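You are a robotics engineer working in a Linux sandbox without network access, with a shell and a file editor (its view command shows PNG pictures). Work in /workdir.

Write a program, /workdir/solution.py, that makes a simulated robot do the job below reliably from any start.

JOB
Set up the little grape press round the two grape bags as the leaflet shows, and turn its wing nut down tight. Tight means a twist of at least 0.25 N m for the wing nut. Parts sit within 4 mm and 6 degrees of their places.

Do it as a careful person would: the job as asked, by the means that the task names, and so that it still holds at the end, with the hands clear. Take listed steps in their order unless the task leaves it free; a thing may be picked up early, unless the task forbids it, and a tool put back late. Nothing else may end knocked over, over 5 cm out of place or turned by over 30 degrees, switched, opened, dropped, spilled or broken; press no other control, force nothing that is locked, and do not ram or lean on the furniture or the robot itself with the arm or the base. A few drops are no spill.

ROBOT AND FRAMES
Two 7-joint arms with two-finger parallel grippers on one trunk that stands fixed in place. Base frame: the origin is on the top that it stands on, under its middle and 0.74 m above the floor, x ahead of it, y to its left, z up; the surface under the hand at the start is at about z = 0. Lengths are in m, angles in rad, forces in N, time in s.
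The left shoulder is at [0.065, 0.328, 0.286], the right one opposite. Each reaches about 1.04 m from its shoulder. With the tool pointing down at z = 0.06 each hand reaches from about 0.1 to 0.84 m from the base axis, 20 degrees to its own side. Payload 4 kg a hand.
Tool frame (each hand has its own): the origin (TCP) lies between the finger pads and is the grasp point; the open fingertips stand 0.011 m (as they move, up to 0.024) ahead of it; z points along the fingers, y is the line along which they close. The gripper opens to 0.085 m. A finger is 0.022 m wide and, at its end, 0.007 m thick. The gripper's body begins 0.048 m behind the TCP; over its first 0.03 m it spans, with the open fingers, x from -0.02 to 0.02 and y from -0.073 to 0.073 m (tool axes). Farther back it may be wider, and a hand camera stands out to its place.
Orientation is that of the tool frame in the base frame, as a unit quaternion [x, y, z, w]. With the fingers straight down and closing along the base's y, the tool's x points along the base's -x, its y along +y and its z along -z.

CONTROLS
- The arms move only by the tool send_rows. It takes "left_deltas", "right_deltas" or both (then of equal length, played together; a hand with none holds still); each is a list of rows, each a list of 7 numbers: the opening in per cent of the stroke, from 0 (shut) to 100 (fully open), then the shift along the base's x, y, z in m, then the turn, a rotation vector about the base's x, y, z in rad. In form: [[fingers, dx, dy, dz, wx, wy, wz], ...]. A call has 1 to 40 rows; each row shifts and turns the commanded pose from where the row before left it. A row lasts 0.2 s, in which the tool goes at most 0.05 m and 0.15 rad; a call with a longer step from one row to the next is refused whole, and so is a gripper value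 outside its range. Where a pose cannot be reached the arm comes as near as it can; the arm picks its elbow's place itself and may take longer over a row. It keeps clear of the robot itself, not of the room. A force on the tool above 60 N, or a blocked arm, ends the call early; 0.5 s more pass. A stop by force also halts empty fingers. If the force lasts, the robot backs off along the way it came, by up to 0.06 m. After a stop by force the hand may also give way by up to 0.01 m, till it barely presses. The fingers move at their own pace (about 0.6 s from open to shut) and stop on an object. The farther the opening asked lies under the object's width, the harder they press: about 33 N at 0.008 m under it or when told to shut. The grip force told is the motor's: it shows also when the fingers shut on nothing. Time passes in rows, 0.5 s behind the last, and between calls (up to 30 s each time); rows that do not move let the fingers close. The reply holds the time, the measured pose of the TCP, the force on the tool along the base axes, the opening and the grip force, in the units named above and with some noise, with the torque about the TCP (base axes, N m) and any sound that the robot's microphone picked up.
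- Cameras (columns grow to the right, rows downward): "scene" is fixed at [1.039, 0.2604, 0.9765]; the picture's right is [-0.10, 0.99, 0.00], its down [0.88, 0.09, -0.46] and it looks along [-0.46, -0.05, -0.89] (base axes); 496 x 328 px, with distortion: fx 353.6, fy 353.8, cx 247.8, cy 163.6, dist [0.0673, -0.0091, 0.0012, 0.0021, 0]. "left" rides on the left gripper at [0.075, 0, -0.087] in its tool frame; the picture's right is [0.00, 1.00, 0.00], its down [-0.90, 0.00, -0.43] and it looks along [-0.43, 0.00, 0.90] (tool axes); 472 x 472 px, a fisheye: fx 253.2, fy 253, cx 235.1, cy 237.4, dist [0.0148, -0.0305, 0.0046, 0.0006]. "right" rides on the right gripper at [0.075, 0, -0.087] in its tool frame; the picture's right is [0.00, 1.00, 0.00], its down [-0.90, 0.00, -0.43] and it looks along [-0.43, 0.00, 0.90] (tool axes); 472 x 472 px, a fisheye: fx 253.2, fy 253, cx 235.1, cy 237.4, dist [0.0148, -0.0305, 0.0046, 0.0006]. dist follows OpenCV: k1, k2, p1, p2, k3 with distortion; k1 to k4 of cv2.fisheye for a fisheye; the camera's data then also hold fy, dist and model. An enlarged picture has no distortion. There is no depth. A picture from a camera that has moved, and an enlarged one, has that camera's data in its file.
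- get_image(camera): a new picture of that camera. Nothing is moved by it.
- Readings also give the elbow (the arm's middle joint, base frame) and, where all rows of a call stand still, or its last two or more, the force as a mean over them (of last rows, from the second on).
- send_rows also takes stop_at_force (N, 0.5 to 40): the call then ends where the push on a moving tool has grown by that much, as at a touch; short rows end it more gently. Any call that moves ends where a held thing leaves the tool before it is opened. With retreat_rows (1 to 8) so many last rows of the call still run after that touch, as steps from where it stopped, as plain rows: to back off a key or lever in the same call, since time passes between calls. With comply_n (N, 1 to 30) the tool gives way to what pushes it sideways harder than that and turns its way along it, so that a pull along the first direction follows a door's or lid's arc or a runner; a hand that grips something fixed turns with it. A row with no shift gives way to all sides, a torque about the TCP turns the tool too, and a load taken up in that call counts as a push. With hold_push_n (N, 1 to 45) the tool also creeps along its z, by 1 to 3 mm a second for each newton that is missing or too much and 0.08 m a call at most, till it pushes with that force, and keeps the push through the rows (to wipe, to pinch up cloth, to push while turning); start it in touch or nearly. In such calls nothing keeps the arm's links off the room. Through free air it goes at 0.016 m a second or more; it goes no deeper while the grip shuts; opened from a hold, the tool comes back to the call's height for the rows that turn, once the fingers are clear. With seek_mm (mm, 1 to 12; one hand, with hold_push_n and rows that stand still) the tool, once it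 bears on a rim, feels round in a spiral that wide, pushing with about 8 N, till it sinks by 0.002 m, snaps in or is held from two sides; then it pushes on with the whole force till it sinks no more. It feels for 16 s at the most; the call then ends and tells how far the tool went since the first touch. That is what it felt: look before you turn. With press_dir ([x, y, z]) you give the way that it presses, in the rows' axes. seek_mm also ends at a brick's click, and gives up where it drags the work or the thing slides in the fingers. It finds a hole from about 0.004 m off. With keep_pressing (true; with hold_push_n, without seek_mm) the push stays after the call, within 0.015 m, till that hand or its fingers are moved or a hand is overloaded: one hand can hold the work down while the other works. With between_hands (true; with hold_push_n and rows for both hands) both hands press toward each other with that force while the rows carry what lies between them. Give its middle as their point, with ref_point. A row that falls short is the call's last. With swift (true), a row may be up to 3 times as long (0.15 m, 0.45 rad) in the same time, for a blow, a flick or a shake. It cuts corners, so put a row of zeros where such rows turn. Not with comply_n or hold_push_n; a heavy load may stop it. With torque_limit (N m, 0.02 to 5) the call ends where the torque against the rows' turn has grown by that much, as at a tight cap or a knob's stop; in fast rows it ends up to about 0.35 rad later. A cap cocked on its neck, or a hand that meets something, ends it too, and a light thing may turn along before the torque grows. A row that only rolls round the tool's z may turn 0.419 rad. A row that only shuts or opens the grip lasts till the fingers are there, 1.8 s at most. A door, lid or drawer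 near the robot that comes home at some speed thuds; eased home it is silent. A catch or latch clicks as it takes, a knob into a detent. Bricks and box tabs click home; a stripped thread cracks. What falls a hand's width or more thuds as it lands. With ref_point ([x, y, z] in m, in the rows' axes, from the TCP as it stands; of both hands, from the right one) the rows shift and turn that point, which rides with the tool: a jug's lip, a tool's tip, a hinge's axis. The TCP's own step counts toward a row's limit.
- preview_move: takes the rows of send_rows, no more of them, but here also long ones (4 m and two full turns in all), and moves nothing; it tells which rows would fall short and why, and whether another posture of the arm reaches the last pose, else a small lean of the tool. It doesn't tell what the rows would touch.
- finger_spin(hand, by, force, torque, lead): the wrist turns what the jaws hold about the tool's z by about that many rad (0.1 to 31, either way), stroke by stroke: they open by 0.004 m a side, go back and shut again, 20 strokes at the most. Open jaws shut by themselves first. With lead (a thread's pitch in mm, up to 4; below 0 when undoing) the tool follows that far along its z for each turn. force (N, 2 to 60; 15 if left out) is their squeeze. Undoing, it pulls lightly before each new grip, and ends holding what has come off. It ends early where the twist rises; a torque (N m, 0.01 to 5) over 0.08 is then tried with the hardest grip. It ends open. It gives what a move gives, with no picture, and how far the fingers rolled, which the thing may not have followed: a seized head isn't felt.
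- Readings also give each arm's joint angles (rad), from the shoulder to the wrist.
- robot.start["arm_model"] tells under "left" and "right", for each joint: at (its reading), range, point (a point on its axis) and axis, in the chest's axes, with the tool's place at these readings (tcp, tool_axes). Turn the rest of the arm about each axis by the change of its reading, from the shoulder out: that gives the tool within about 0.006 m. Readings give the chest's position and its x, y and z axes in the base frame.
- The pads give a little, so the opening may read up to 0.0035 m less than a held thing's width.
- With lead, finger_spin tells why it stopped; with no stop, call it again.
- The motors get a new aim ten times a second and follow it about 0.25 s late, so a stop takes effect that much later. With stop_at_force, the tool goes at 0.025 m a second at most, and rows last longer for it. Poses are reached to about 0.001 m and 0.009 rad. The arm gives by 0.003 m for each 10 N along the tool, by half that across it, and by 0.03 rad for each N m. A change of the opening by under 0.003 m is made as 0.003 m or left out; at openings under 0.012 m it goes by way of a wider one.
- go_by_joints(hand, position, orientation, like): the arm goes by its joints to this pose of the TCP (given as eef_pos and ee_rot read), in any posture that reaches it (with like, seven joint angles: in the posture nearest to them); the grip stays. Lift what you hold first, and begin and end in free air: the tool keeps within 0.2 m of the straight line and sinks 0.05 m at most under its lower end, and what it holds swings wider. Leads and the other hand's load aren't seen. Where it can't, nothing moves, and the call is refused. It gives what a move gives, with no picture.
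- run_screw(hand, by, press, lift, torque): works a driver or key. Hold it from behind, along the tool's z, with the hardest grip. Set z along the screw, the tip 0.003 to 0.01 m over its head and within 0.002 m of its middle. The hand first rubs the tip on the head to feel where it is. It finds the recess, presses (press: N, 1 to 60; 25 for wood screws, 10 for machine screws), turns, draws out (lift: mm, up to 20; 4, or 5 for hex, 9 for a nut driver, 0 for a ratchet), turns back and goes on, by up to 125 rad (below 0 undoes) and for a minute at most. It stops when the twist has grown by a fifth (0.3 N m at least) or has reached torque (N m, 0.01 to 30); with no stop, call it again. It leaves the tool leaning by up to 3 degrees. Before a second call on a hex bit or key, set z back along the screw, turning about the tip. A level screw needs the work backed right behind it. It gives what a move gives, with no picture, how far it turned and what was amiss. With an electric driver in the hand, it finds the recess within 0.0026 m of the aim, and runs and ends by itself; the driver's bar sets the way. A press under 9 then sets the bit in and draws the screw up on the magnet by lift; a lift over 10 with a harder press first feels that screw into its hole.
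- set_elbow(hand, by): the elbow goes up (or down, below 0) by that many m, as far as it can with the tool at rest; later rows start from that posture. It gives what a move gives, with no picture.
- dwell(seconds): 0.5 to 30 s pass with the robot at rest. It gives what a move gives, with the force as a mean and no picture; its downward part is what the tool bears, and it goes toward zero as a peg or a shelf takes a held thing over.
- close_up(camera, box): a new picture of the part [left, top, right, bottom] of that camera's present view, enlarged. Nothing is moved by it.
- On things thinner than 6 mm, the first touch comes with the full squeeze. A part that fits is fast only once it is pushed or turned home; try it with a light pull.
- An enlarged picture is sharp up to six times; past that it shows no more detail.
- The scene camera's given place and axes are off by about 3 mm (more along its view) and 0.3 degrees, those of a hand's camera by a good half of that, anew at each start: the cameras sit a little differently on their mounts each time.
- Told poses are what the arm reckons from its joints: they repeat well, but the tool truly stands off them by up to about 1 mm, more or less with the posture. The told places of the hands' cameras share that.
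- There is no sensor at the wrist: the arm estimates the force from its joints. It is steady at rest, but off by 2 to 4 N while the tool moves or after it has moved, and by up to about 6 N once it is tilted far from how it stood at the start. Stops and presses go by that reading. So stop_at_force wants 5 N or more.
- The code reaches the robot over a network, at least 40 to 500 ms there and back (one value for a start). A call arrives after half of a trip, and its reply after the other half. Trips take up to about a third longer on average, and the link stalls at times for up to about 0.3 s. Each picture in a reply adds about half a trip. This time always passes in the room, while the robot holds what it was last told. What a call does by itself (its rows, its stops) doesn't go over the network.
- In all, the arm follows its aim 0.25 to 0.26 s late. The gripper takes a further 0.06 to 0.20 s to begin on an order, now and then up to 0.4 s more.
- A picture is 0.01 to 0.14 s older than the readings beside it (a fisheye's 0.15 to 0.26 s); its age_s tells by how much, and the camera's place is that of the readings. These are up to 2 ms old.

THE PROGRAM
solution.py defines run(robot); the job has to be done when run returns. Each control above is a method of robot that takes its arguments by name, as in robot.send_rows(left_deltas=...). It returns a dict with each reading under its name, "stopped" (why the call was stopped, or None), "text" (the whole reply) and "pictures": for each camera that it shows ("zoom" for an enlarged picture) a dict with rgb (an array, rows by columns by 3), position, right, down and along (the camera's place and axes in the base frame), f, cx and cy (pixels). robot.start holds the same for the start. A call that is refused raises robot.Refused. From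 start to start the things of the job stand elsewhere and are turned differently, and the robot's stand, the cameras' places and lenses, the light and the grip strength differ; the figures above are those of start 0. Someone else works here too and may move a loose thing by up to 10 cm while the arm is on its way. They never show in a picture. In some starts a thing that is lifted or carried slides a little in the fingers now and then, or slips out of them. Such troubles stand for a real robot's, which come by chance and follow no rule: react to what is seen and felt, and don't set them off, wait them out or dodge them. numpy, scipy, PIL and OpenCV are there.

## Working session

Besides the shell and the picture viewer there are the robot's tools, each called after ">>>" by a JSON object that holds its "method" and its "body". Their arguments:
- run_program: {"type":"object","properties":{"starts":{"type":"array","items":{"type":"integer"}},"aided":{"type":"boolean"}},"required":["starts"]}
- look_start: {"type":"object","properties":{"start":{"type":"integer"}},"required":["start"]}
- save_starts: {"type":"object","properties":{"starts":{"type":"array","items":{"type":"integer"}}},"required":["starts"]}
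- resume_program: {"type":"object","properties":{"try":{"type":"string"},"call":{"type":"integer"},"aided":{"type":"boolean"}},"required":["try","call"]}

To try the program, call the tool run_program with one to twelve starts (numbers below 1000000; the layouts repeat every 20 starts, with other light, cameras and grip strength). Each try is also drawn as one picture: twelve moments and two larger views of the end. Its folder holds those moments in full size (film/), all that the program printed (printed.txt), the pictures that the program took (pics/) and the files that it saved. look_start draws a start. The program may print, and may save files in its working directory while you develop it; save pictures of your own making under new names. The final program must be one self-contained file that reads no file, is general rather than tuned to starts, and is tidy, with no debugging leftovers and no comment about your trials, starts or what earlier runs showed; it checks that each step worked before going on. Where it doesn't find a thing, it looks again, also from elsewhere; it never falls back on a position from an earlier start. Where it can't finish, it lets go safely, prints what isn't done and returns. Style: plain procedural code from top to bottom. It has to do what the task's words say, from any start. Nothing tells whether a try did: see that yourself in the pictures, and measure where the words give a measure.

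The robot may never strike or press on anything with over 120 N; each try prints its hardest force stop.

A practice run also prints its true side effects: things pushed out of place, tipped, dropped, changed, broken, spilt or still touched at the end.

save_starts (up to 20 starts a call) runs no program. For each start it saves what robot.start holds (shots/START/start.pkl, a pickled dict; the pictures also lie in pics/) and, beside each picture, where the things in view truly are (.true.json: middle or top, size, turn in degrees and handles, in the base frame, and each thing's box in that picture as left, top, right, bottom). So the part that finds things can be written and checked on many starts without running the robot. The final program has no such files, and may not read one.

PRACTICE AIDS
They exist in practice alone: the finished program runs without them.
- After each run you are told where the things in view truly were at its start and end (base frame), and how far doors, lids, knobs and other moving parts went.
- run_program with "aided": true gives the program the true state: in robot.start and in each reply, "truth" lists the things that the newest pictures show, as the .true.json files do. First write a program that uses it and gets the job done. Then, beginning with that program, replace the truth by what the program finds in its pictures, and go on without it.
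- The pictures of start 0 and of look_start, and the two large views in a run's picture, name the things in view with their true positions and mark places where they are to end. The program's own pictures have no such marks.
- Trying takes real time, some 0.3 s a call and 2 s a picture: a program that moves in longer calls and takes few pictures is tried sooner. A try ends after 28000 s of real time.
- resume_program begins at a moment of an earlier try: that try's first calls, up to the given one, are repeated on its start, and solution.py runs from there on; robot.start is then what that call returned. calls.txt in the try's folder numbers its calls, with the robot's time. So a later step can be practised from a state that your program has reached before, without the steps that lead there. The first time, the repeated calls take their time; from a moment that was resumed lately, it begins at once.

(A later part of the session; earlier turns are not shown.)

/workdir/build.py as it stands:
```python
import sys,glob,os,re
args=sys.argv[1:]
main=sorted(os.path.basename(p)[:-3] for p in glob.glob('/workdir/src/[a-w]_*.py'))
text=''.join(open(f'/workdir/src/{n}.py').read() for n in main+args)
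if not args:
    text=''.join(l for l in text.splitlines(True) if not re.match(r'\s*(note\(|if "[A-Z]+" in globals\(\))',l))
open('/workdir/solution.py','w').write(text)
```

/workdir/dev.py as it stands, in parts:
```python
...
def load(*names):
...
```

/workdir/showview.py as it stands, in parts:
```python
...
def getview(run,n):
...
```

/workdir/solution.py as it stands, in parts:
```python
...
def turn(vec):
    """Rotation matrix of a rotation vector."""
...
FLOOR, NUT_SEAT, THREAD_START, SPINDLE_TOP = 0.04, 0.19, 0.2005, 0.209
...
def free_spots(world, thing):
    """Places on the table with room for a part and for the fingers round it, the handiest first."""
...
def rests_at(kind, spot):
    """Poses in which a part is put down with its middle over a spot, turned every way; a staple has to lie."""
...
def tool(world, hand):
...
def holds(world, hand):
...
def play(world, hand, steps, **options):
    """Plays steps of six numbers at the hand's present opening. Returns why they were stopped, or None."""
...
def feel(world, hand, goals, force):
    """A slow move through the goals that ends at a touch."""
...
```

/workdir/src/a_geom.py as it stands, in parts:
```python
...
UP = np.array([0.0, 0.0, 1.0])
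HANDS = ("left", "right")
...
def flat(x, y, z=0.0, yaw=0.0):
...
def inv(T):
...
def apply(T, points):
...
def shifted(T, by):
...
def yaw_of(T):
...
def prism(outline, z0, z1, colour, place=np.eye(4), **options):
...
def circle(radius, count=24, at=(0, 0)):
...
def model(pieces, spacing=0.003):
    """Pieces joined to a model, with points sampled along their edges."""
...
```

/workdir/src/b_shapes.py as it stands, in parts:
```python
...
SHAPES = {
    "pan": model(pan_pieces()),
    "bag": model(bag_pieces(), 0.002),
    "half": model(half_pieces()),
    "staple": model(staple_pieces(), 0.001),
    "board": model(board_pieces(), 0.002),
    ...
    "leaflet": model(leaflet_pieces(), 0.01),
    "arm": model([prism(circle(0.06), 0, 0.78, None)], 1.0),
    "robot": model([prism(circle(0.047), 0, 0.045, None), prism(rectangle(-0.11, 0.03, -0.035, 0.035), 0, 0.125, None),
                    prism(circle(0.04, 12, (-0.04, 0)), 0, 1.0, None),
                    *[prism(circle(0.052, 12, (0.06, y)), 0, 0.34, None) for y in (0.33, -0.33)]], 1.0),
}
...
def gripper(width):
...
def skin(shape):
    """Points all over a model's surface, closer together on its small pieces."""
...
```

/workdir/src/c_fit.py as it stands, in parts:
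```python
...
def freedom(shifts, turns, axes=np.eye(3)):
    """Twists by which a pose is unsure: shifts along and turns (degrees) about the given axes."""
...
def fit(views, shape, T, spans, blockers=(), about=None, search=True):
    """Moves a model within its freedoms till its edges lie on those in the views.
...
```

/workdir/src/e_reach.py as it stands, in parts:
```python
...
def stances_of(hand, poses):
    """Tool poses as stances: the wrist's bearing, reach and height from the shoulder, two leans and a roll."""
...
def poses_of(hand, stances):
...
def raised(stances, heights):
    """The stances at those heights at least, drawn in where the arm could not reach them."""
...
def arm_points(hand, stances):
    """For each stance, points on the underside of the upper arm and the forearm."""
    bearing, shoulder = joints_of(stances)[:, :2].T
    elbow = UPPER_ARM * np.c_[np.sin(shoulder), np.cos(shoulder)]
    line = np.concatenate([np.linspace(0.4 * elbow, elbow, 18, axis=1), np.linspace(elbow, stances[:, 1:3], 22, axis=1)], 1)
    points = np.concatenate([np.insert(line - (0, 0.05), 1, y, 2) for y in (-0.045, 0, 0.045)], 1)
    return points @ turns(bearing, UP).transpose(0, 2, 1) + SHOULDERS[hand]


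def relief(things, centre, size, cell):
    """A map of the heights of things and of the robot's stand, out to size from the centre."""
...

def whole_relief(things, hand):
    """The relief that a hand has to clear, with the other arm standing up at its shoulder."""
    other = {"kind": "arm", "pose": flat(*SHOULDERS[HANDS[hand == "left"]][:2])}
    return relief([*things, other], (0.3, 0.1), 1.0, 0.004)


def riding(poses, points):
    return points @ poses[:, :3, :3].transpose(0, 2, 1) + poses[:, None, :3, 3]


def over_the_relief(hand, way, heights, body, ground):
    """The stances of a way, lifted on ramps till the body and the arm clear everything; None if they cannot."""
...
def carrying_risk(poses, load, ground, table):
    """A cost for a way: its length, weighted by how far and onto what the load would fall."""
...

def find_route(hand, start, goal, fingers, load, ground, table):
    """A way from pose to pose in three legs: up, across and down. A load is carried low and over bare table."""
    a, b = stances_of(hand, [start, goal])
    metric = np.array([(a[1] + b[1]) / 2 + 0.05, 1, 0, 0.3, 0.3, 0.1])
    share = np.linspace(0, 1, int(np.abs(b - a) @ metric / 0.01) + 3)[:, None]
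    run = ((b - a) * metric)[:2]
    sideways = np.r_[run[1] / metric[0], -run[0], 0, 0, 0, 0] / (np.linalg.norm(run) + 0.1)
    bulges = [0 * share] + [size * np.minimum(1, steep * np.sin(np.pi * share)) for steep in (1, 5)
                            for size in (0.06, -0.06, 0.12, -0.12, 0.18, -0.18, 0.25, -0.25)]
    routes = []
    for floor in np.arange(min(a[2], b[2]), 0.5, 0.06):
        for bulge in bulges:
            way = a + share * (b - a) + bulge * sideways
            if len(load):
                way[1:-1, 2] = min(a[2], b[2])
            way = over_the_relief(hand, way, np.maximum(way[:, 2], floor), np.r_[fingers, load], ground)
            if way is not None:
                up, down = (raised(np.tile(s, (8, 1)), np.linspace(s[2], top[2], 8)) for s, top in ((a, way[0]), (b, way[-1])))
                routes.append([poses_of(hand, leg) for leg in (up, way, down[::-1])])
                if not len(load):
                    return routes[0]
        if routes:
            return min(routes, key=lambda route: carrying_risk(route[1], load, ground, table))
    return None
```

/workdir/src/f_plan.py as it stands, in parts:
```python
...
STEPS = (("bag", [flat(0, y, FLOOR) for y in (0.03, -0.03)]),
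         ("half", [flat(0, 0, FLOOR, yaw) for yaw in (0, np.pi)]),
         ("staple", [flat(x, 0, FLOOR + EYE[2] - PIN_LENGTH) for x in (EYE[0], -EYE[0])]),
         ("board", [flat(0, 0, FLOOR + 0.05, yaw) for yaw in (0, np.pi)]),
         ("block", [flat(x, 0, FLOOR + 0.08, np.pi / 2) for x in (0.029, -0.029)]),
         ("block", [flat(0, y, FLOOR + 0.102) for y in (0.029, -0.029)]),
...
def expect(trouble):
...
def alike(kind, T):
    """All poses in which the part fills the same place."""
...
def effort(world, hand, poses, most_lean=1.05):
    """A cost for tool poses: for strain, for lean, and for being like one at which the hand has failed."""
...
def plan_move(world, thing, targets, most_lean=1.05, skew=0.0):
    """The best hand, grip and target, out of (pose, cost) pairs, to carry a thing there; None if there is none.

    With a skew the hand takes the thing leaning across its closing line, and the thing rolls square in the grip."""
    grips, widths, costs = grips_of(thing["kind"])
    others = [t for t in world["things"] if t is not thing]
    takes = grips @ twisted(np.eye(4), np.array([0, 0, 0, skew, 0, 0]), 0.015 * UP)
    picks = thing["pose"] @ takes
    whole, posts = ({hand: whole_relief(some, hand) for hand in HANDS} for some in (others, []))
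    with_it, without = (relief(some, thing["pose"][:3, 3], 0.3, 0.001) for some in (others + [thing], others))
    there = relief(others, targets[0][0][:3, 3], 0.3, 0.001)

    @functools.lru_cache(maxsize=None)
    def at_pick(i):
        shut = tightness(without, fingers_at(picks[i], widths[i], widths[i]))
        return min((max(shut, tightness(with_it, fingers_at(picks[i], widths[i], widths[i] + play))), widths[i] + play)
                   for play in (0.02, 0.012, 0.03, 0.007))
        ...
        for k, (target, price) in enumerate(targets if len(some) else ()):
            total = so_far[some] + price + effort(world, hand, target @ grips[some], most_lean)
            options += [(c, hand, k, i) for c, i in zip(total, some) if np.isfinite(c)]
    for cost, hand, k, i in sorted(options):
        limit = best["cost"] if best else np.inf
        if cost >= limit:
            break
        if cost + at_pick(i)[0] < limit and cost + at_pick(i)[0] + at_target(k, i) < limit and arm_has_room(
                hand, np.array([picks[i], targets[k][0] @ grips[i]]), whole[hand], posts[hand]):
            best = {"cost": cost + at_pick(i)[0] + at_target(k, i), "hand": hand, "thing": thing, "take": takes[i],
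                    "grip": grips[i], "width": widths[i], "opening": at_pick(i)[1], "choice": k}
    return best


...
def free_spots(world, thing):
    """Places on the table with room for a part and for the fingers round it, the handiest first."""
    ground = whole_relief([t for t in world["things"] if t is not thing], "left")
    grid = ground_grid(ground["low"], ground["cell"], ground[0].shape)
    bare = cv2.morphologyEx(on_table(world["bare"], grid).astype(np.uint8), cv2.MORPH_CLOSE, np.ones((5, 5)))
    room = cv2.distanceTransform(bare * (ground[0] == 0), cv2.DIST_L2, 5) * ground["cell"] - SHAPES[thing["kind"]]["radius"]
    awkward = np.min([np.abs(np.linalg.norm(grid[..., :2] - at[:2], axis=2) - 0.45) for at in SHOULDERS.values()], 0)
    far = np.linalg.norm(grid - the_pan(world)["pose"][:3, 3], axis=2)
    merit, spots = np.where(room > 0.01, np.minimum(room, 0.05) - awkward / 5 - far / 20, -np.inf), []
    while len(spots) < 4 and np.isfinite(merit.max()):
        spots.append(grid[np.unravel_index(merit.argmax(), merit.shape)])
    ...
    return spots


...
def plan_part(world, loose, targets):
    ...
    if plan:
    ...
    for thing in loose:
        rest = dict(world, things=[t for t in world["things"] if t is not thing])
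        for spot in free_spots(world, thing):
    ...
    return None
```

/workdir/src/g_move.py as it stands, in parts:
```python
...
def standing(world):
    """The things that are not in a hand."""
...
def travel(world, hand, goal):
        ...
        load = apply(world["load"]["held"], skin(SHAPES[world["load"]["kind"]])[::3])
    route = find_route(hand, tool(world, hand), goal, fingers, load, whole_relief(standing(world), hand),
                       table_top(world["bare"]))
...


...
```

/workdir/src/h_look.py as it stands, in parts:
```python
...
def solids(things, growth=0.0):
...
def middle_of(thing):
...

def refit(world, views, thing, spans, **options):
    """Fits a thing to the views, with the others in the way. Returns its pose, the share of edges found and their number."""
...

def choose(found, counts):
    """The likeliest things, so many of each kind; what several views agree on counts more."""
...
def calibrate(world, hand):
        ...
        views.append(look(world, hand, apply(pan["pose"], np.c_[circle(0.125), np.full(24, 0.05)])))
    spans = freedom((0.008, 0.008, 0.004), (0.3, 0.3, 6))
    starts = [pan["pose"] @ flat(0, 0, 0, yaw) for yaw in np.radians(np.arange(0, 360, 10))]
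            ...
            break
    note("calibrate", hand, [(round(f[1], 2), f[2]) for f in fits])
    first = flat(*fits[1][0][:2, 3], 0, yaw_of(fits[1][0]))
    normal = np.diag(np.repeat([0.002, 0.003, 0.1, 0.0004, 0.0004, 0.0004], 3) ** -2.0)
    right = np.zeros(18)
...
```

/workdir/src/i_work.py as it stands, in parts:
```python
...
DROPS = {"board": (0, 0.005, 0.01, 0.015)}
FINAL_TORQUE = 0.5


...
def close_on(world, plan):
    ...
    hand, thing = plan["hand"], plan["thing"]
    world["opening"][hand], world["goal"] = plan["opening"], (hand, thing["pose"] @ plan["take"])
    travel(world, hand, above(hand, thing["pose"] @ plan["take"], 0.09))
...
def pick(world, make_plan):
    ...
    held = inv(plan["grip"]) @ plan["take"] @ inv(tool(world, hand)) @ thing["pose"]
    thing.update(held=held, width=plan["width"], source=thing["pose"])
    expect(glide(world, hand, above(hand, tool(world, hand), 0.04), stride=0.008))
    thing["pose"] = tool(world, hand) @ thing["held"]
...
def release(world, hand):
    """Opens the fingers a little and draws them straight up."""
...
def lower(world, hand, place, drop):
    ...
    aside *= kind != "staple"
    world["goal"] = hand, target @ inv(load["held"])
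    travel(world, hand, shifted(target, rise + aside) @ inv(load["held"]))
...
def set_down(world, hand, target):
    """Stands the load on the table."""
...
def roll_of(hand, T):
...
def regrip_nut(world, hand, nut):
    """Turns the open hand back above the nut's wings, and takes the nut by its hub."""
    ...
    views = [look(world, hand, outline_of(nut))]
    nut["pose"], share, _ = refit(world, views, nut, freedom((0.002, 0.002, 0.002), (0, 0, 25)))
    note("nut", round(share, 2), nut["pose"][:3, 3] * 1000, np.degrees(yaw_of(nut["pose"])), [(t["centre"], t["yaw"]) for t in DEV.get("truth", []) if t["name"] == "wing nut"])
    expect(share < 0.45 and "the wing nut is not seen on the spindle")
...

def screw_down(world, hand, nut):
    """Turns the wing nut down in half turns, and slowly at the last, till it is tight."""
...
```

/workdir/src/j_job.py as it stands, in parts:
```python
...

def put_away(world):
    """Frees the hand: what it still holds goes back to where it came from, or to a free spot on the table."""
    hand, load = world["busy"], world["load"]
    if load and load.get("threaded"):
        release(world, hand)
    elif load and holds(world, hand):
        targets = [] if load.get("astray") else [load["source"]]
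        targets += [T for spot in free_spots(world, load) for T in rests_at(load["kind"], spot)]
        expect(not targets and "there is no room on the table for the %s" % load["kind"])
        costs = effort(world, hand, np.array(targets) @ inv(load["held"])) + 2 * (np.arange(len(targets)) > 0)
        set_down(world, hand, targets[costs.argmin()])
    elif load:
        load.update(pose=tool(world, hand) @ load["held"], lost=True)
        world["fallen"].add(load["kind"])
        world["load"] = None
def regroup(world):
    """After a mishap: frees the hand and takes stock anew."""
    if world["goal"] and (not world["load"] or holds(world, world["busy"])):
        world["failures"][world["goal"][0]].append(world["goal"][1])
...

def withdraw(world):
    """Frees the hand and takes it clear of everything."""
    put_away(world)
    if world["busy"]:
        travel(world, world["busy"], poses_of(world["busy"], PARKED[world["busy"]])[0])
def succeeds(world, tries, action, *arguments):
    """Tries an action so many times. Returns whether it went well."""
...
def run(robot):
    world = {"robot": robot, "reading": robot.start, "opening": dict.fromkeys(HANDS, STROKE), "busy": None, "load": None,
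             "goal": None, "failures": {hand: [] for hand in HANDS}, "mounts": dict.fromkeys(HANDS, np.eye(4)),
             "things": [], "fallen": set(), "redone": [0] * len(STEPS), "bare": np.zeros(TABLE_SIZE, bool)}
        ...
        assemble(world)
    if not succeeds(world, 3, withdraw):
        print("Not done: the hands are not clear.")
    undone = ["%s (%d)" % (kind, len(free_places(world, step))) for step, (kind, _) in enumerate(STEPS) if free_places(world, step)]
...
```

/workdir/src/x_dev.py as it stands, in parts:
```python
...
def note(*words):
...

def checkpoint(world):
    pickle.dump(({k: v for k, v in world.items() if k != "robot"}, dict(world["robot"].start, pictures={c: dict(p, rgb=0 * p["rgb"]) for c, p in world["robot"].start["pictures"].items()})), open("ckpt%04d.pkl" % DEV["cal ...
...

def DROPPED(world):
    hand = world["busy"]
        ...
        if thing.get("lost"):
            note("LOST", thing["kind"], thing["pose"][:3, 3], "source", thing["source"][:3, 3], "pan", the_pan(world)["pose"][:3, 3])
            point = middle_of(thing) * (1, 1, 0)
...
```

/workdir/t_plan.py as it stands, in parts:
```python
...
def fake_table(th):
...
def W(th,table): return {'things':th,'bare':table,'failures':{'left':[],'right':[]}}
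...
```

View /workdir/v/a.png

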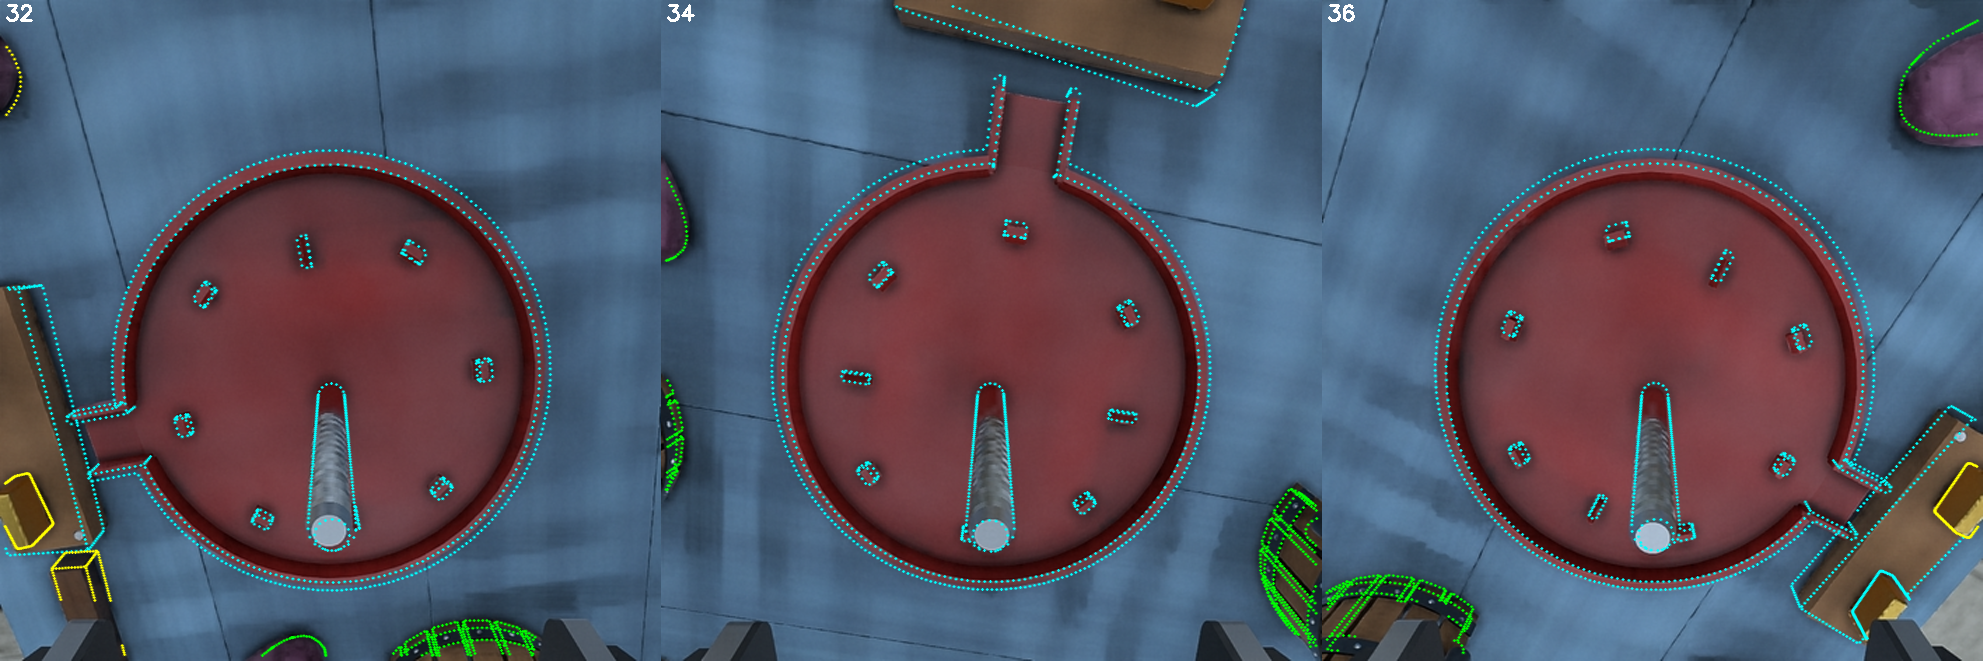

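```bash
cd /workdir; cat > t_dbg.py <<'E'
from showview import *
load('d_find','e_reach','f_plan'); globals().update(G)
np.set_printoptions(precision=1,suppress=True,linewidth=160)
for run,ns in (('018_start10',(23,25,27,32,34,36)),):
  for n in ns:
    v,d=getview(run,n);pan=[t for t in d['things'] if t['kind']=='pan'][0];out=[]
    for spans in (freedom((0.008, 0.008, 0.004), (0.3, 0.3, 6)),freedom((0.008, 0.008, 0.004), (0.3, 0.3, 2))):
      for dx,dy in ((0,0),(3,0),(-3,0),(0,3),(0,-3)):
        T,sh,c=fit([v],SHAPES['pan'],shifted(pan['pose'],np.array([dx,dy,0])/1000),spans)
        out.append('%.2f'%sh)
    print(n,out,(T-pan['pose'])[:3,3]*1000)
E
python t_dbg.py
```

```text
23 ['0.94', '0.94', '0.94', '0.94', '0.94', '0.84', '0.85', '0.85', '0.85', '0.85'] [ 4.5 -1.7 -1. ]
25 ['0.95', '0.95', '0.95', '0.95', '0.95', '0.95', '0.84', '0.94', '0.84', '0.95'] [ 3.8  2.2 -0.8]
27 ['0.94', '0.94', '0.93', '0.94', '0.94', '0.84', '0.84', '0.84', '0.84', '0.84'] [ 0.   0.4 -0.9]
32 ['0.95', '0.95', '0.95', '0.95', '0.95', '0.95', '0.95', '0.95', '0.95', '0.95'] [ 0.4 -0.8 -5. ]
34 ['0.87', '0.87', '0.87', '0.95', '0.87', '0.95', '0.95', '0.95', '0.95', '0.95'] [-1.8  0.6 -4.8]
36 ['0.95', '0.95', '0.95', '0.95', '0.95', '0.95', '0.95', '0.95', '0.95', '0.95'] [-2.1 -2.4 -4.9]
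```

```bash
cd /workdir; python - <<'E'
p='src/h_look.py';s=open(p).read()
old=s[s.index("    spans = freedom((0.008, 0.008, 0.004), (0.3, 0.3, 6))"):s.index("    note(\"calibrate\"")]
new='''    spans, others = freedom((0.008, 0.008, 0.005), (0.3, 0.3, 6)), solids([t for t in standing(world) if t is not pan])

    def best_fit(view, starts):
        return max((fit([view], shape, T, spans, others) for T in starts), key=lambda result: result[1])

    rough = best_fit(views[1], [pan["pose"] @ flat(0, 0, 0, yaw) for yaw in np.radians(np.arange(0, 360, 10))])[0]
    fits = [best_fit(view, [flat(*rough[:2, 3] + by, rough[2, 3], yaw_of(rough)) for by in circle(0.003, 5)]) for view in views]
    expect(min(share for _, share, _ in fits) < 0.6 and "the pan is not seen clearly")
'''
s=s.replace(old,new)
s=s.replace("np.repeat([0.002, 0.003, 0.1, 0.0004, 0.0004, 0.0004], 3)","np.repeat([0.003, 0.003, 0.1, 0.0004, 0.0004, 0.0004], 3)")
open(p,'w').write(s)

p='src/e_reach.py';s=open(p).read()
old=s[s.index("    bulges = [0 * share]"):]
new='''    gentle, steep = (np.minimum(1, rate * np.sin(np.pi * share)) for rate in (1, 5))
    straight, sizes = a + share * (b - a), (0, 0.06, -0.06, 0.12, -0.12, 0.18, -0.18, 0.25, -0.25)
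    wide = [straight + size * gentle * sideways for size in sizes]
    narrow = [straight + steep * (size * sideways + (0, 0, 0, 0, 0, roll) - upright * straight * (0, 0, 0, 1, 1, 0))
              for roll in (0, 1.2, -1.2) for upright in (0, 1) for size in sizes[:7]]
    for ways, floor in itertools.product((wide, narrow), np.arange(min(a[2], b[2]), 0.5, 0.06)):
        routes = []
        for way in map(np.copy, ways):
            if len(load):
                way[1:-1, 2] = min(a[2], b[2])
            way = over_the_relief(hand, way, np.maximum(way[:, 2], floor), np.r_[fingers, load], ground)
            if way is not None:
                up, down = (raised(np.tile(s, (8, 1)), np.linspace(s[2], top[2], 8)) for s, top in ((a, way[0]), (b, way[-1])))
                routes.append([poses_of(hand, leg) for leg in (up, way, down[::-1])])
                if not len(load):
                    return routes[0]
        if routes:
            return min(routes, key=lambda route: carrying_risk(route[1], load, ground, table))
    return None
'''
s=s.replace(old,new)
open(p,'w').write(s)
E
cat > t_dbg.py <<'E'
from t_plan import *
np.set_printoptions(precision=3,suppress=True,linewidth=160)
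d=pickle.load(open('runs/018_start10/view0047.pkl','rb'))
th=[t for t,l in zip(d['things'],d['load']) if not l];L=[t for t,l in zip(d['things'],d['load']) if l][0]
g=whole_relief(th,'right');T=d['tool'];pan=[t for t in th if t['kind']=='pan'][0]['pose']
fing=skin(gripper(.036))[::3];ld=apply(L['held'],skin(SHAPES['plate'])[::3])
for P in alike('plate',pan@STEPS[6][1][0]):
    goal=shifted(P,.07*UP)@inv(L['held']);e=effort(W(th,0),'right',goal[None])[0]
    if e>2: continue
    t0=time.time();r=find_route('right',T,goal,fing,ld,g,fake_table(th));print(stances_of('right',goal)[0],e,r is not None,time.time()-t0)
    if r: S=stances_of('right',r[1])
print(S[::3])
E
python t_dbg.py
```

```text
[ 1.149  0.486  0.251 -0.515 -0.1    1.76 ] 0.5510456465504986 True 0.1752769947052002
[ 1.101  0.432  0.251 -0.437 -0.291  2.157] 0.5510456465504986 True 0.5276613235473633
[ 0.999  0.392  0.251 -0.266 -0.452  2.607] 1.9345799967976651 True 0.49946141242980957
[ 0.596  0.425  0.251  0.417 -0.319 -2.225] 0.5563870320304635 True 0.5299255847930908
[ 0.54   0.477  0.251  0.509 -0.129 -1.82 ] 0.5510456465504986 True 0.5283868312835693
[ 0.532  0.534  0.251  0.522  0.057 -1.463] 0.5510456465504986 True 0.18151068687438965
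[ 0.559  0.59   0.251  0.477  0.219 -1.141] 0.5510456465504991 True 4.561817407608032
[ 0.611  0.639  0.251  0.392  0.35  -0.844] 0.9184445615611665 False 7.3461363315582275
[ 1.064  0.645  0.251 -0.376  0.366  0.798] 1.5402248618255503 False 6.011923551559448
[ 1.118  0.599  0.251 -0.466  0.241  1.092] 0.5510456465504986 False 6.433608055114746
[ 1.15   0.544  0.251 -0.518  0.084  1.409] 0.5510456465504991 True 0.17417407035827637
[[ 2.236  0.305  0.224  0.081  0.519 -0.156]
 [ 2.195  0.296  0.254  0.066  0.508 -0.118]
 [ 2.155  0.288  0.282  0.052  0.498 -0.08 ]
 [ 2.114  0.279  0.311  0.037  0.487 -0.042]
 [ 2.074  0.271  0.338  0.023  0.477 -0.004]
 [ 2.035  0.263  0.365  0.008  0.466  0.033]
 [ 1.995  0.255  0.391 -0.006  0.456  0.071]
 [ 1.957  0.248  0.393 -0.021  0.445  0.109]
 [ 1.918  0.241  0.395 -0.035  0.434  0.147]
 [ 1.881  0.235  0.397 -0.05   0.424  0.185]
 [ 1.844  0.23   0.398 -0.064  0.413  0.223]
 [ 1.807  0.226  0.399 -0.079  0.403  0.261]
 [ 1.772  0.222  0.4   -0.093  0.392  0.299]
 [ 1.737  0.219  0.401 -0.108  0.382  0.336]
 [ 1.704  0.217  0.402 -0.122  0.371  0.374]
 [ 1.671  0.217  0.401 -0.137  0.361  0.412]
 [ 1.639  0.217  0.38  -0.151  0.35   0.45 ]
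 [ 1.609  0.218  0.359 -0.166  0.34   0.488]
 [ 1.579  0.22   0.336 -0.18   0.329  0.526]
 [ 1.55   0.224  0.313 -0.195  0.319  0.564]
 [ 1.523  0.228  0.287 -0.209  0.308  0.602]
 [ 1.496  0.234  0.26  -0.224  0.298  0.639]
 [ 1.471  0.24   0.231 -0.238  0.287  0.677]
 [ 1.447  0.248  0.2   -0.253  0.277  0.715]
 [ 1.423  0.257  0.166 -0.267  0.266  0.753]
 [ 1.401  0.267  0.131 -0.282  0.255  0.791]
 [ 1.38   0.278  0.093 -0.296  0.245  0.829]
 [ 1.36   0.29   0.08  -0.311  0.234  0.867]
 [ 1.341  0.303  0.08  -0.325  0.224  0.904]
 [ 1.323  0.317  0.12  -0.34   0.213  0.942]
 [ 1.305  0.332  0.151 -0.354  0.203  0.98 ]
 [ 1.289  0.348  0.151 -0.369  0.192  1.018]
 [ 1.273  0.364  0.151 -0.383  0.182  1.056]
 [ 1.258  0.381  0.151 -0.397  0.171  1.094]
 [ 1.243  0.399  0.15  -0.412  0.161  1.132]
 [ 1.229  0.418  0.148 -0.426  0.15   1.17 ]
 [ 1.216  0.437  0.133 -0.441  0.14   1.207]
 [ 1.203  0.456  0.154 -0.455  0.129  1.245]
 [ 1.191  0.476  0.212 -0.47   0.119  1.283]
 [ 1.178  0.496  0.251 -0.484  0.108  1.321]
 [ 1.166  0.516  0.249 -0.499  0.098  1.359]
 [ 1.154  0.537  0.247 -0.513  0.087  1.397]]
```

```bash
cd /workdir; python - <<'E'
p='src/e_reach.py';s=open(p).read()
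s=s.replace('''    """For each stance, points on the underside of the upper arm and the forearm."""''','''    """For each stance, points on the underside of the upper arm and the forearm, outside of the shoulder's post."""''')
s=s.replace('''np.insert(line - (0, 0.05), 1, y, 2)''','''np.insert(np.maximum(line - (0, 0.05), (0.1, -1)), 1, y, 2)''')
old=s[s.index("def whole_relief"):s.index("def riding")]
s=s.replace(old,'''def whole_relief(things):
    return relief(things, (0.3, 0.1), 1.0, 0.004)


''')
s=s.replace("sizes = a + share * (b - a), (0, 0.06, -0.06, 0.12, -0.12, 0.18, -0.18, 0.25, -0.25)","sizes = a + share * (b - a), (0, 0.06, -0.06, 0.12, -0.12, 0.18, -0.18, 0.25, -0.25)")
s=s.replace("""              for roll in (0, 1.2, -1.2) for upright in (0, 1) for size in sizes[:7]]""","""              for roll in (0, 1.2, -1.2) for upright in (0, 1) for size in np.multiply(sizes, 0.8)]""")
open(p,'w').write(s)
p='src/b_shapes.py';s=open(p).read()
s=s.replace('''    "arm": model([prism(circle(0.06), 0, 0.78, None)], 1.0),
''','').replace("*[prism(circle(0.052, 12, (0.06, y)), 0, 0.34, None) for y","*[prism(circle(0.056, 12, (0.06, y)), 0, 0.78, None) for y")
open(p,'w').write(s)
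p='src/f_plan.py';s=open(p).read()
s=s.replace("whole, posts = ({hand: whole_relief(some, hand) for hand in HANDS} for some in (others, []))","whole, posts = whole_relief(others), whole_relief([])").replace("whole[hand], posts[hand]","whole, posts").replace('''if t is not thing], "left")''','''if t is not thing])''')
open(p,'w').write(s)
p='src/g_move.py';s=open(p).read()
s=s.replace("whole_relief(standing(world), hand)","whole_relief(standing(world))");open(p,'w').write(s)
import re
for p in ('t_plan.py','t_dbg.py'):
    s=open(p).read();s=re.sub(r"(whole_relief\((?:th|\[u for u in th if u is not t\])),(?:h|'left'|'right')\)",r"\1)",s);open(p,'w').write(s)
E
python t_dbg.py | cut -c1-100 | awk 'NR<12 || NR%3==0'
```

```text
[ 1.149  0.486  0.251 -0.515 -0.1    1.76 ] 0.5510456465504986 True 4.63568639755249
[ 1.101  0.432  0.251 -0.437 -0.291  2.157] 0.5510456465504986 True 0.4965846538543701
[ 0.999  0.392  0.251 -0.266 -0.452  2.607] 1.9345799967976651 True 0.5143227577209473
[ 0.596  0.425  0.251  0.417 -0.319 -2.225] 0.5563870320304635 True 0.5666823387145996
[ 0.54   0.477  0.251  0.509 -0.129 -1.82 ] 0.5510456465504986 True 5.671602010726929
[ 0.532  0.534  0.251  0.522  0.057 -1.463] 0.5510456465504986 True 2.453748941421509
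[ 0.559  0.59   0.251  0.477  0.219 -1.141] 0.5510456465504991 True 5.5603625774383545
[ 0.611  0.639  0.251  0.392  0.35  -0.844] 0.9184445615611665 True 5.317383050918579
[ 1.064  0.645  0.251 -0.376  0.366  0.798] 1.5402248618255503 False 9.087873220443726
[ 1.118  0.599  0.251 -0.466  0.241  1.092] 0.5510456465504986 False 10.02237057685852
[ 1.15   0.544  0.251 -0.518  0.084  1.409] 0.5510456465504991 False 9.542948484420776
[[ 2.236  0.305  0.237  0.081  0.519 -0.156]
 [ 2.006  0.16   0.237  0.     0.002 -1.395]
 [ 1.902  0.18   0.237  0.     0.    -1.444]
 [ 1.798  0.201  0.237  0.     0.    -1.488]
 [ 1.695  0.223  0.237  0.     0.    -1.531]
 [ 1.591  0.244  0.237  0.     0.    -1.575]
 [ 1.487  0.265  0.237  0.     0.    -1.619]
 [ 1.383  0.286  0.237  0.     0.    -1.663]
 [ 1.28   0.308  0.237  0.     0.    -1.707]
 [ 1.176  0.329  0.237  0.     0.    -1.751]
 [ 1.072  0.35   0.237  0.     0.    -1.795]
 [ 0.968  0.372  0.237  0.     0.    -1.839]
 [ 0.865  0.393  0.237  0.     0.    -1.883]
 [ 0.761  0.414  0.237  0.     0.    -1.927]
 [ 0.657  0.435  0.237  0.     0.    -1.97 ]
 [ 0.596  0.513  0.237  0.126  0.119 -1.614]
```

```bash
cd /workdir; python - <<'E'
p='src/e_reach.py';s=open(p).read()
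old=s[s.index("def find_route"):s.index("        routes = []\n")]
new='''def way_through(*stances):
    return np.concatenate([np.linspace(a, b, int(np.abs(b - a) @ ((a[1] + b[1]) / 2 + 0.05, 1, 0, 0.3, 0.3, 0.1) / 0.01) + 3)
                           for a, b in zip(stances, stances[1:])])


def find_route(hand, start, goal, fingers, load, ground, table):
    """A way from pose to pose in three legs: up, across and down. A load is carried low and over bare table.

    The way across is straight or bowed; where a post stands in it, the hand swings round close to its shoulder."""
    a, b = stances_of(hand, [start, goal])
    straight, radius = way_through(a, b), (a[1] + b[1]) / 2 + 0.05
    run = (b - a)[:2] * (radius, 1)
    bow = np.outer(np.sin(np.linspace(0, np.pi, len(straight))), np.r_[run[1] / radius, -run[0], 0, 0, 0, 0])
    bowed = [straight + size * bow / (np.linalg.norm(run) + 0.1) for size in (0, 0.06, -0.06, 0.12, -0.12, 0.18, -0.18, 0.25, -0.25)]
    tucked = [way_through(a, *(np.array([s[0], reach, s[2], 0, 0, roll]) for s in (a, b)), b)
              for reach in (0.3, 0.2, 0.17) for roll in sorted((0, 1.57, -1.57), key=lambda r: abs(r - a[5]) + abs(r - b[5]))]
    for ways, floor in itertools.product((bowed, tucked), np.arange(min(a[2], b[2]), 0.5, 0.06)):
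'''
s=s.replace(old,new)
open(p,'w').write(s)
E
python t_dbg.py | cut -c1-100 | awk 'NR<12 || NR%5==0'
```

```text
[ 1.149  0.486  0.251 -0.515 -0.1    1.76 ] 0.5510456465504986 True 1.9416992664337158
[ 1.101  0.432  0.251 -0.437 -0.291  2.157] 0.5510456465504986 True 0.5164458751678467
[ 0.999  0.392  0.251 -0.266 -0.452  2.607] 1.9345799967976651 True 0.518967866897583
[ 0.596  0.425  0.251  0.417 -0.319 -2.225] 0.5563870320304635 True 0.5422863960266113
[ 0.54   0.477  0.251  0.509 -0.129 -1.82 ] 0.5510456465504986 True 2.243532657623291
[ 0.532  0.534  0.251  0.522  0.057 -1.463] 0.5510456465504986 True 2.3320319652557373
[ 0.559  0.59   0.251  0.477  0.219 -1.141] 0.5510456465504991 True 2.4330646991729736
[ 0.611  0.639  0.251  0.392  0.35  -0.844] 0.9184445615611665 True 2.2342793941497803
[ 1.064  0.645  0.251 -0.376  0.366  0.798] 1.5402248618255503 True 1.8724462985992432
[ 1.118  0.599  0.251 -0.466  0.241  1.092] 0.5510456465504986 True 1.7190804481506348
[ 1.15   0.544  0.251 -0.518  0.084  1.409] 0.5510456465504991 True 1.7353761196136475
 [ 2.236  0.284  0.177  0.064  0.413 -0.445]
 [ 2.236  0.248  0.177  0.037  0.236 -0.927]
 [ 2.236  0.212  0.177  0.009  0.059 -1.409]
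 [ 1.899  0.2    0.177  0.     0.    -1.57 ]
 [ 1.337  0.2    0.191  0.     0.    -1.57 ]
 [ 1.15   0.237  0.177 -0.056  0.009 -1.251]
 [ 1.15   0.298  0.177 -0.148  0.024 -0.719]
 [ 1.15   0.36   0.194 -0.241  0.039 -0.187]
 [ 1.15   0.421  0.177 -0.333  0.054  0.345]
 [ 1.15   0.482  0.251 -0.426  0.069  0.877]
 [ 1.15   0.544  0.251 -0.518  0.084  1.409]]
```

```bash
cd /workdir; python - <<'E'
p='src/i_work.py';s=open(p).read()
s=s.replace("FINAL_TORQUE = 0.5\n","PITCH, TIGHT_TWIST = 0.002, 0.5\n")
s=s[:s.index("def screw_down")]+'''def is_tight(world, hand):
    """Measures the twist that the wing nut puts up against a small further turn."""
    before = world["robot"].dwell(seconds=1.5)[hand + "_wrist_torque"][2]
    play(world, hand, np.tile([0, 0, 0, 0, 0, -0.008], (5, 1)))
    world["reading"] = world["robot"].dwell(seconds=1.5)
    note("twist", before, world["reading"][hand + "_wrist_torque"][2])
    return world["reading"][hand + "_wrist_torque"][2] - before > TIGHT_TWIST


def screw_down(world, hand, nut):
    """Turns the wing nut down in half turns, and slowly at the last, till it is tight."""
    slowly = False
    for _ in range(70):
        if roll_of(hand, tool(world, hand)) < -1.35 or not holds(world, hand):
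            release(world, hand)
            regrip_nut(world, hand, nut)
        T = tool(world, hand)
        stride, options = (0.025, {"torque_limit": 0.5}) if slowly else (0.12, {"torque_limit": 0.35, "hold_push_n": 6})
        rows = np.tile([0, 0, -stride * slowly * PITCH / (2 * np.pi), 0, 0, -stride], (min(40, int((roll_of(hand, T) + 1.6) / stride) + 1), 1))
        stop = play(world, hand, rows, ref_point=(T[:3, :3] @ nut["held"][:3, 3] * (1, 1, 0)).tolist(), **options)
        nut["pose"] = tool(world, hand) @ nut["held"]
        note("turn", slowly, round(roll_of(hand, tool(world, hand)) - roll_of(hand, T), 3), nut["pose"][:3, 3] * 1000, world["reading"][hand + "_ft_force"], world["reading"][hand + "_wrist_torque"], stop and stop[:70])
        if stop and "torque" in stop and nut["pose"][2, 3] < NUT_SEAT + 0.0035:
            slowly = True
            if is_tight(world, hand):
                return
    raise RuntimeError("the wing nut does not get tight")
'''
s=s.replace('''    nut["pose"], share, _ = refit(world, views, nut, freedom((0.002, 0.002, 0.002), (0, 0, 25)))
''','''    starts = [nut["pose"] @ flat(0, 0, 0, yaw) for yaw in np.arange(0, np.pi, np.pi / 5)]
    nut["pose"], share, _ = refit(world, views, nut, freedom((0.002, 0.002, 0.003), (0, 0, 22)), starts)
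''')
s=s.replace('''world["opening"][hand], world["goal"] = plan["opening"], (hand, thing["pose"] @ plan["take"])''','''world["opening"][hand], world["goals"] = plan["opening"], [(hand, thing["pose"] @ plan["take"])]''')
s=s.replace('''world["goal"] = hand, target @ inv(load["held"])''','''world["goals"].append((hand, target @ inv(load["held"])))''')
s=s.replace('''    thing.update(held=held, width=plan["width"], source=thing["pose"])
''','''    thing.update(held=held, width=plan["width"], source=None if thing.get("astray") else thing["pose"])
''')
open(p,'w').write(s)

p='src/h_look.py';s=open(p).read()
old=s[s.index("def refit"):s.index("def choose")]
s=s.replace(old,'''def refit(world, views, thing, spans, starts=None, **options):
    """Fits a thing to the views, with the others in the way, from its pose or from the best of several starts."""
    near = [t for t in world["things"] if t is not thing and np.linalg.norm(middle_of(t) - middle_of(thing)) < 0.35]
    return max((fit(views, SHAPES[thing["kind"]], T, spans, solids(near, 0.0005), **options) for T in starts or [thing["pose"]]),
               key=lambda result: result[1] * min(result[2], 40))


''')
old=s[s.index("    spans, others = freedom((0.008"):s.index("    expect(min(share")]
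s=s.replace(old,'''    spans = freedom((0.008, 0.008, 0.005), (0.3, 0.3, 6))
    rough = refit(world, views[1:2], pan, spans, [pan["pose"] @ flat(0, 0, 0, yaw) for yaw in np.radians(np.arange(0, 360, 10))])[0]
    starts = [flat(*rough[:2, 3] + by, rough[2, 3], yaw_of(rough)) for by in circle(0.003, 5)]
    fits = [refit(world, [view], pan, spans, starts) for view in views]
''')
open(p,'w').write(s)

p='src/j_job.py';s=open(p).read()
old=s[s.index("def put_away"):s.index("    elif load:\n")]
s=s.replace(old,'''def put_away(world):
    """Frees the hand: what it still holds goes back to where it came from, or else to a free spot on the table."""
    hand, load = world["busy"], world["load"]
    for who, goal in world["goals"] if not load or holds(world, hand) else ():
        world["failures"][who].append(goal)
    world["goals"] = []
    if load and load.get("threaded"):
        release(world, hand)
    elif load and holds(world, hand):
        source, load["source"] = load["source"], None
        targets = [source] if source is not None else [T for spot in free_spots(world, load) for T in rests_at(load["kind"], spot)]
        expect(not targets and "there is no room on the table for the %s" % load["kind"])
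        set_down(world, hand, targets[effort(world, hand, np.array(targets) @ inv(load["held"])).argmin()])
''')
s=s.replace(s[s.index('''    if world["goal"] and'''):s.index("    put_away(world)\n    if \"DROPPED")],'')
s=s.replace('"goal": None','"goals": []')
s=s.replace('''    if not succeeds(world, 3, withdraw):
''','''    if not succeeds(world, 3, put_away):
        succeeds(world, 1, let_down)
    if not succeeds(world, 3, withdraw):
''')
s=s.replace('''def withdraw(world):
    """Frees the hand and takes it clear of everything."""
    put_away(world)
''','''def let_down(world):
    """Lowers the load where it is till it bears on something, and lets it go."""
    hand = world["busy"]
    feel(world, hand, [shifted(tool(world, hand), (0.012 - tool(world, hand)[2, 3]) * UP)], 8)
    release(world, hand)


def withdraw(world):
''')
open(p,'w').write(s)
p='src/x_dev.py';s=open(p).read()
s=s.replace(s[s.index("def checkpoint"):s.index("def DROPPED")],'').replace('"source", thing["source"][:3, 3]','"source", thing["source"] is not None and thing["source"][:3, 3]')
open(p,'w').write(s)
E
python build.py x_dev; python -c "import solution"; sed -n '/^def put_away/,/^def begin/p' solution.py
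(python t_plan.py 0 1 2 3 4 5 6 7 8 9 > v/p1.txt & python t_plan.py 10 11 12 13 14 15 16 17 18 19 > v/p2.txt; wait); cat v/p1.txt v/p2.txt
```

```text
def put_away(world):
    """Frees the hand: what it still holds goes back to where it came from, or else to a free spot on the table."""
    hand, load = world["busy"], world["load"]
    for who, goal in world["goals"] if not load or holds(world, hand) else ():
        world["failures"][who].append(goal)
    world["goals"] = []
    if load and load.get("threaded"):
        release(world, hand)
    elif load and holds(world, hand):
        source, load["source"] = load["source"], None
        targets = [source] if source is not None else [T for spot in free_spots(world, load) for T in rests_at(load["kind"], spot)]
        expect(not targets and "there is no room on the table for the %s" % load["kind"])
        set_down(world, hand, targets[effort(world, hand, np.array(targets) @ inv(load["held"])).argmin()])
    elif load:
        load.update(pose=tool(world, hand) @ load["held"], lost=True)
        world["fallen"].add(load["kind"])
        world["load"] = None


def regroup(world):
    """After a mishap: frees the hand and takes stock anew."""
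    put_away(world)
    if "DROPPED" in globals(): DROPPED(world)
    survey(world)
    sharpen(world)
    note([(t["kind"], np.round(middle_of(t)[:2], 3).tolist(), round(np.degrees(yaw_of(t["pose"])))) for t in world["things"] if "step" not in t])


def begin(world):
0 23s/3s bag:r1.8 bag:l2.6 hal:l1.0 hal:l1.0 sta:l0.8 sta:l0.8 boa:l4.3 boa:l4.3 blo:l4.3 blo:l4.3 blo:l1.5 blo:l2.4 pla:r0.2 nut:l0.0
1 28s/3s bag:l1.8 bag:l2.6 hal:l1.0 hal:l1.0 sta:l0.8 sta:l0.8 boa:l4.3 boa:l4.3 blo:l3.7 blo:l4.3 blo:l1.5 blo:l1.5 pla:l0.2 nut:l0.0
2 21s/3s bag:r1.8 bag:l3.4 hal:l1.0 hal:r1.8 sta:l0.8 sta:l1.3 boa:l4.3 boa:l5.4 blo:l3.7 blo:r3.7 blo:l1.5 blo:l2.0 pla:l0.2 nut:l0.0
3 24s/3s bag:r1.6 bag:l2.6 hal:l1.0 hal:l1.2 sta:l0.8 sta:r0.8 boa:l4.3 boa:l4.3 blo:l4.4 blo:l4.4 blo:l1.5 blo:l2.4 pla:l0.2 nut:l0.0
4 29s/3s bag:l1.7 bag:l2.6 hal:l1.0 hal:l1.0 sta:l0.8 sta:l0.8 boa:l4.3 boa:l4.3 blo:l3.7 blo:l4.3 blo:l1.5 blo:l1.7 pla:l0.9 nut:l0.6
5 28s/6s bag:l1.6 bag:l2.4 hal:l1.0 hal:l1.0 sta:l0.8 sta:l0.8 boa:r4.3 boa:l4.3 blo:l4.3 blo:l4.7 blo:r1.9 blo:r7.3 pla:r1.6 nut:l0.0
6 27s/2s bag:r1.8 bag:l3.1 hal:l1.0 hal:l1.0 sta:l0.8 sta:l1.4 boa:l4.3 boa:l4.3 blo:l4.4 blo:l4.4 blo:l1.5 blo:l1.5 pla:l0.2 nut:l0.0
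7 20s/2s bag:r1.8 bag:r3.7 hal:r1.0 hal:r3.6 sta:l0.9 sta:l2.3 boa:r4.3 boa:l9.3 blo:r4.4 blo:l4.5 blo:l1.8 blo:l2.8 pla:l0.9 nut:l0.1
8 39s/3s bag:r2.3 bag:l2.6 hal:l1.0 hal:l1.1 sta:r0.8 sta:r0.8 boa:l4.3 boa:l4.3 blo:l4.3 blo:l4.3 blo:l1.5 blo:l9.7 RELAY0.30 blo:l1.5 pla:l2.4 nut:l0.0
9 26s/3s bag:r1.8 bag:l2.6 hal:r1.0 hal:l1.0 sta:l0.8 sta:l0.8 boa:l4.3 boa:l4.3 blo:l4.3 blo:l4.3 blo:l1.5 blo:l1.5 pla:l0.2 nut:l0.0
10 63s/6s bag:l2.3 bag:l2.6 hal:l1.0 hal:l1.0 sta:l0.8 sta:r0.8 boa:l4.3 boa:l9.4 RELAY0.17 boa:l4.3 blo:l4.3 blo:l4.3 blo:l1.5 blo:l1.5 pla:r3.2 nut:l0.0
11 38s/3s bag:l1.6 bag:l2.6 hal:l1.0 hal:r1.0 sta:l0.8 sta:l0.8 boa:l4.3 boa:l4.3 blo:l4.4 blo:l4.4 blo:l1.5 blo:l8.2 RELAY0.17 blo:r1.5 pla:l1.1 nut:l0.0
12 24s/3s bag:r1.8 bag:l3.4 hal:l1.0 hal:l1.6 sta:l0.8 sta:l0.8 boa:l4.3 boa:l4.9 blo:l3.7 blo:l3.7 blo:l1.5 blo:l1.6 pla:l0.2 nut:l0.0
13 26s/3s bag:r1.8 bag:l2.6 hal:l1.0 hal:r1.0 sta:l0.8 sta:l0.8 boa:l4.3 boa:l4.3 blo:l3.7 blo:l3.7 blo:l1.5 blo:l1.5 pla:l0.2 nut:l0.0
14 25s/3s bag:l1.6 bag:l3.1 hal:r1.0 hal:l1.0 sta:l0.8 sta:r0.8 boa:l4.3 boa:l4.4 blo:l4.3 blo:l4.4 blo:l1.5 blo:l3.7 pla:l0.8 nut:l0.0
15 24s/3s bag:l1.8 bag:r2.6 hal:l1.0 hal:l1.4 sta:l0.8 sta:l0.8 boa:l4.3 boa:l4.8 blo:l3.7 blo:r3.7 blo:l1.5 blo:l1.5 pla:l0.2 nut:l0.0
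16 25s/2s bag:l1.6 bag:r2.6 hal:l1.0 hal:l1.0 sta:l0.8 sta:l0.8 boa:r4.3 boa:l4.3 blo:r3.7 blo:l3.7 blo:r1.5 blo:r1.5 pla:r0.4 nut:l0.0
17 25s/3s bag:l1.8 bag:l2.6 hal:l1.0 hal:r1.0 sta:l0.8 sta:l0.8 boa:l4.3 boa:l4.3 blo:r4.4 blo:l4.4 blo:l1.5 blo:l1.5 pla:l0.2 nut:l0.0
18 29s/3s bag:l1.8 bag:l2.6 hal:r1.0 hal:l1.0 sta:l0.8 sta:l0.8 boa:l4.3 boa:l4.3 blo:l4.3 blo:l4.3 blo:l1.5 blo:l1.5 pla:l0.9 nut:l0.0
19 27s/3s bag:l1.8 bag:r2.6 hal:l1.0 hal:l1.0 sta:l0.8 sta:l0.8 boa:l4.3 boa:l4.5 blo:l4.3 blo:l4.3 blo:l1.5 blo:l1.5 pla:l0.8 nut:l0.4
```

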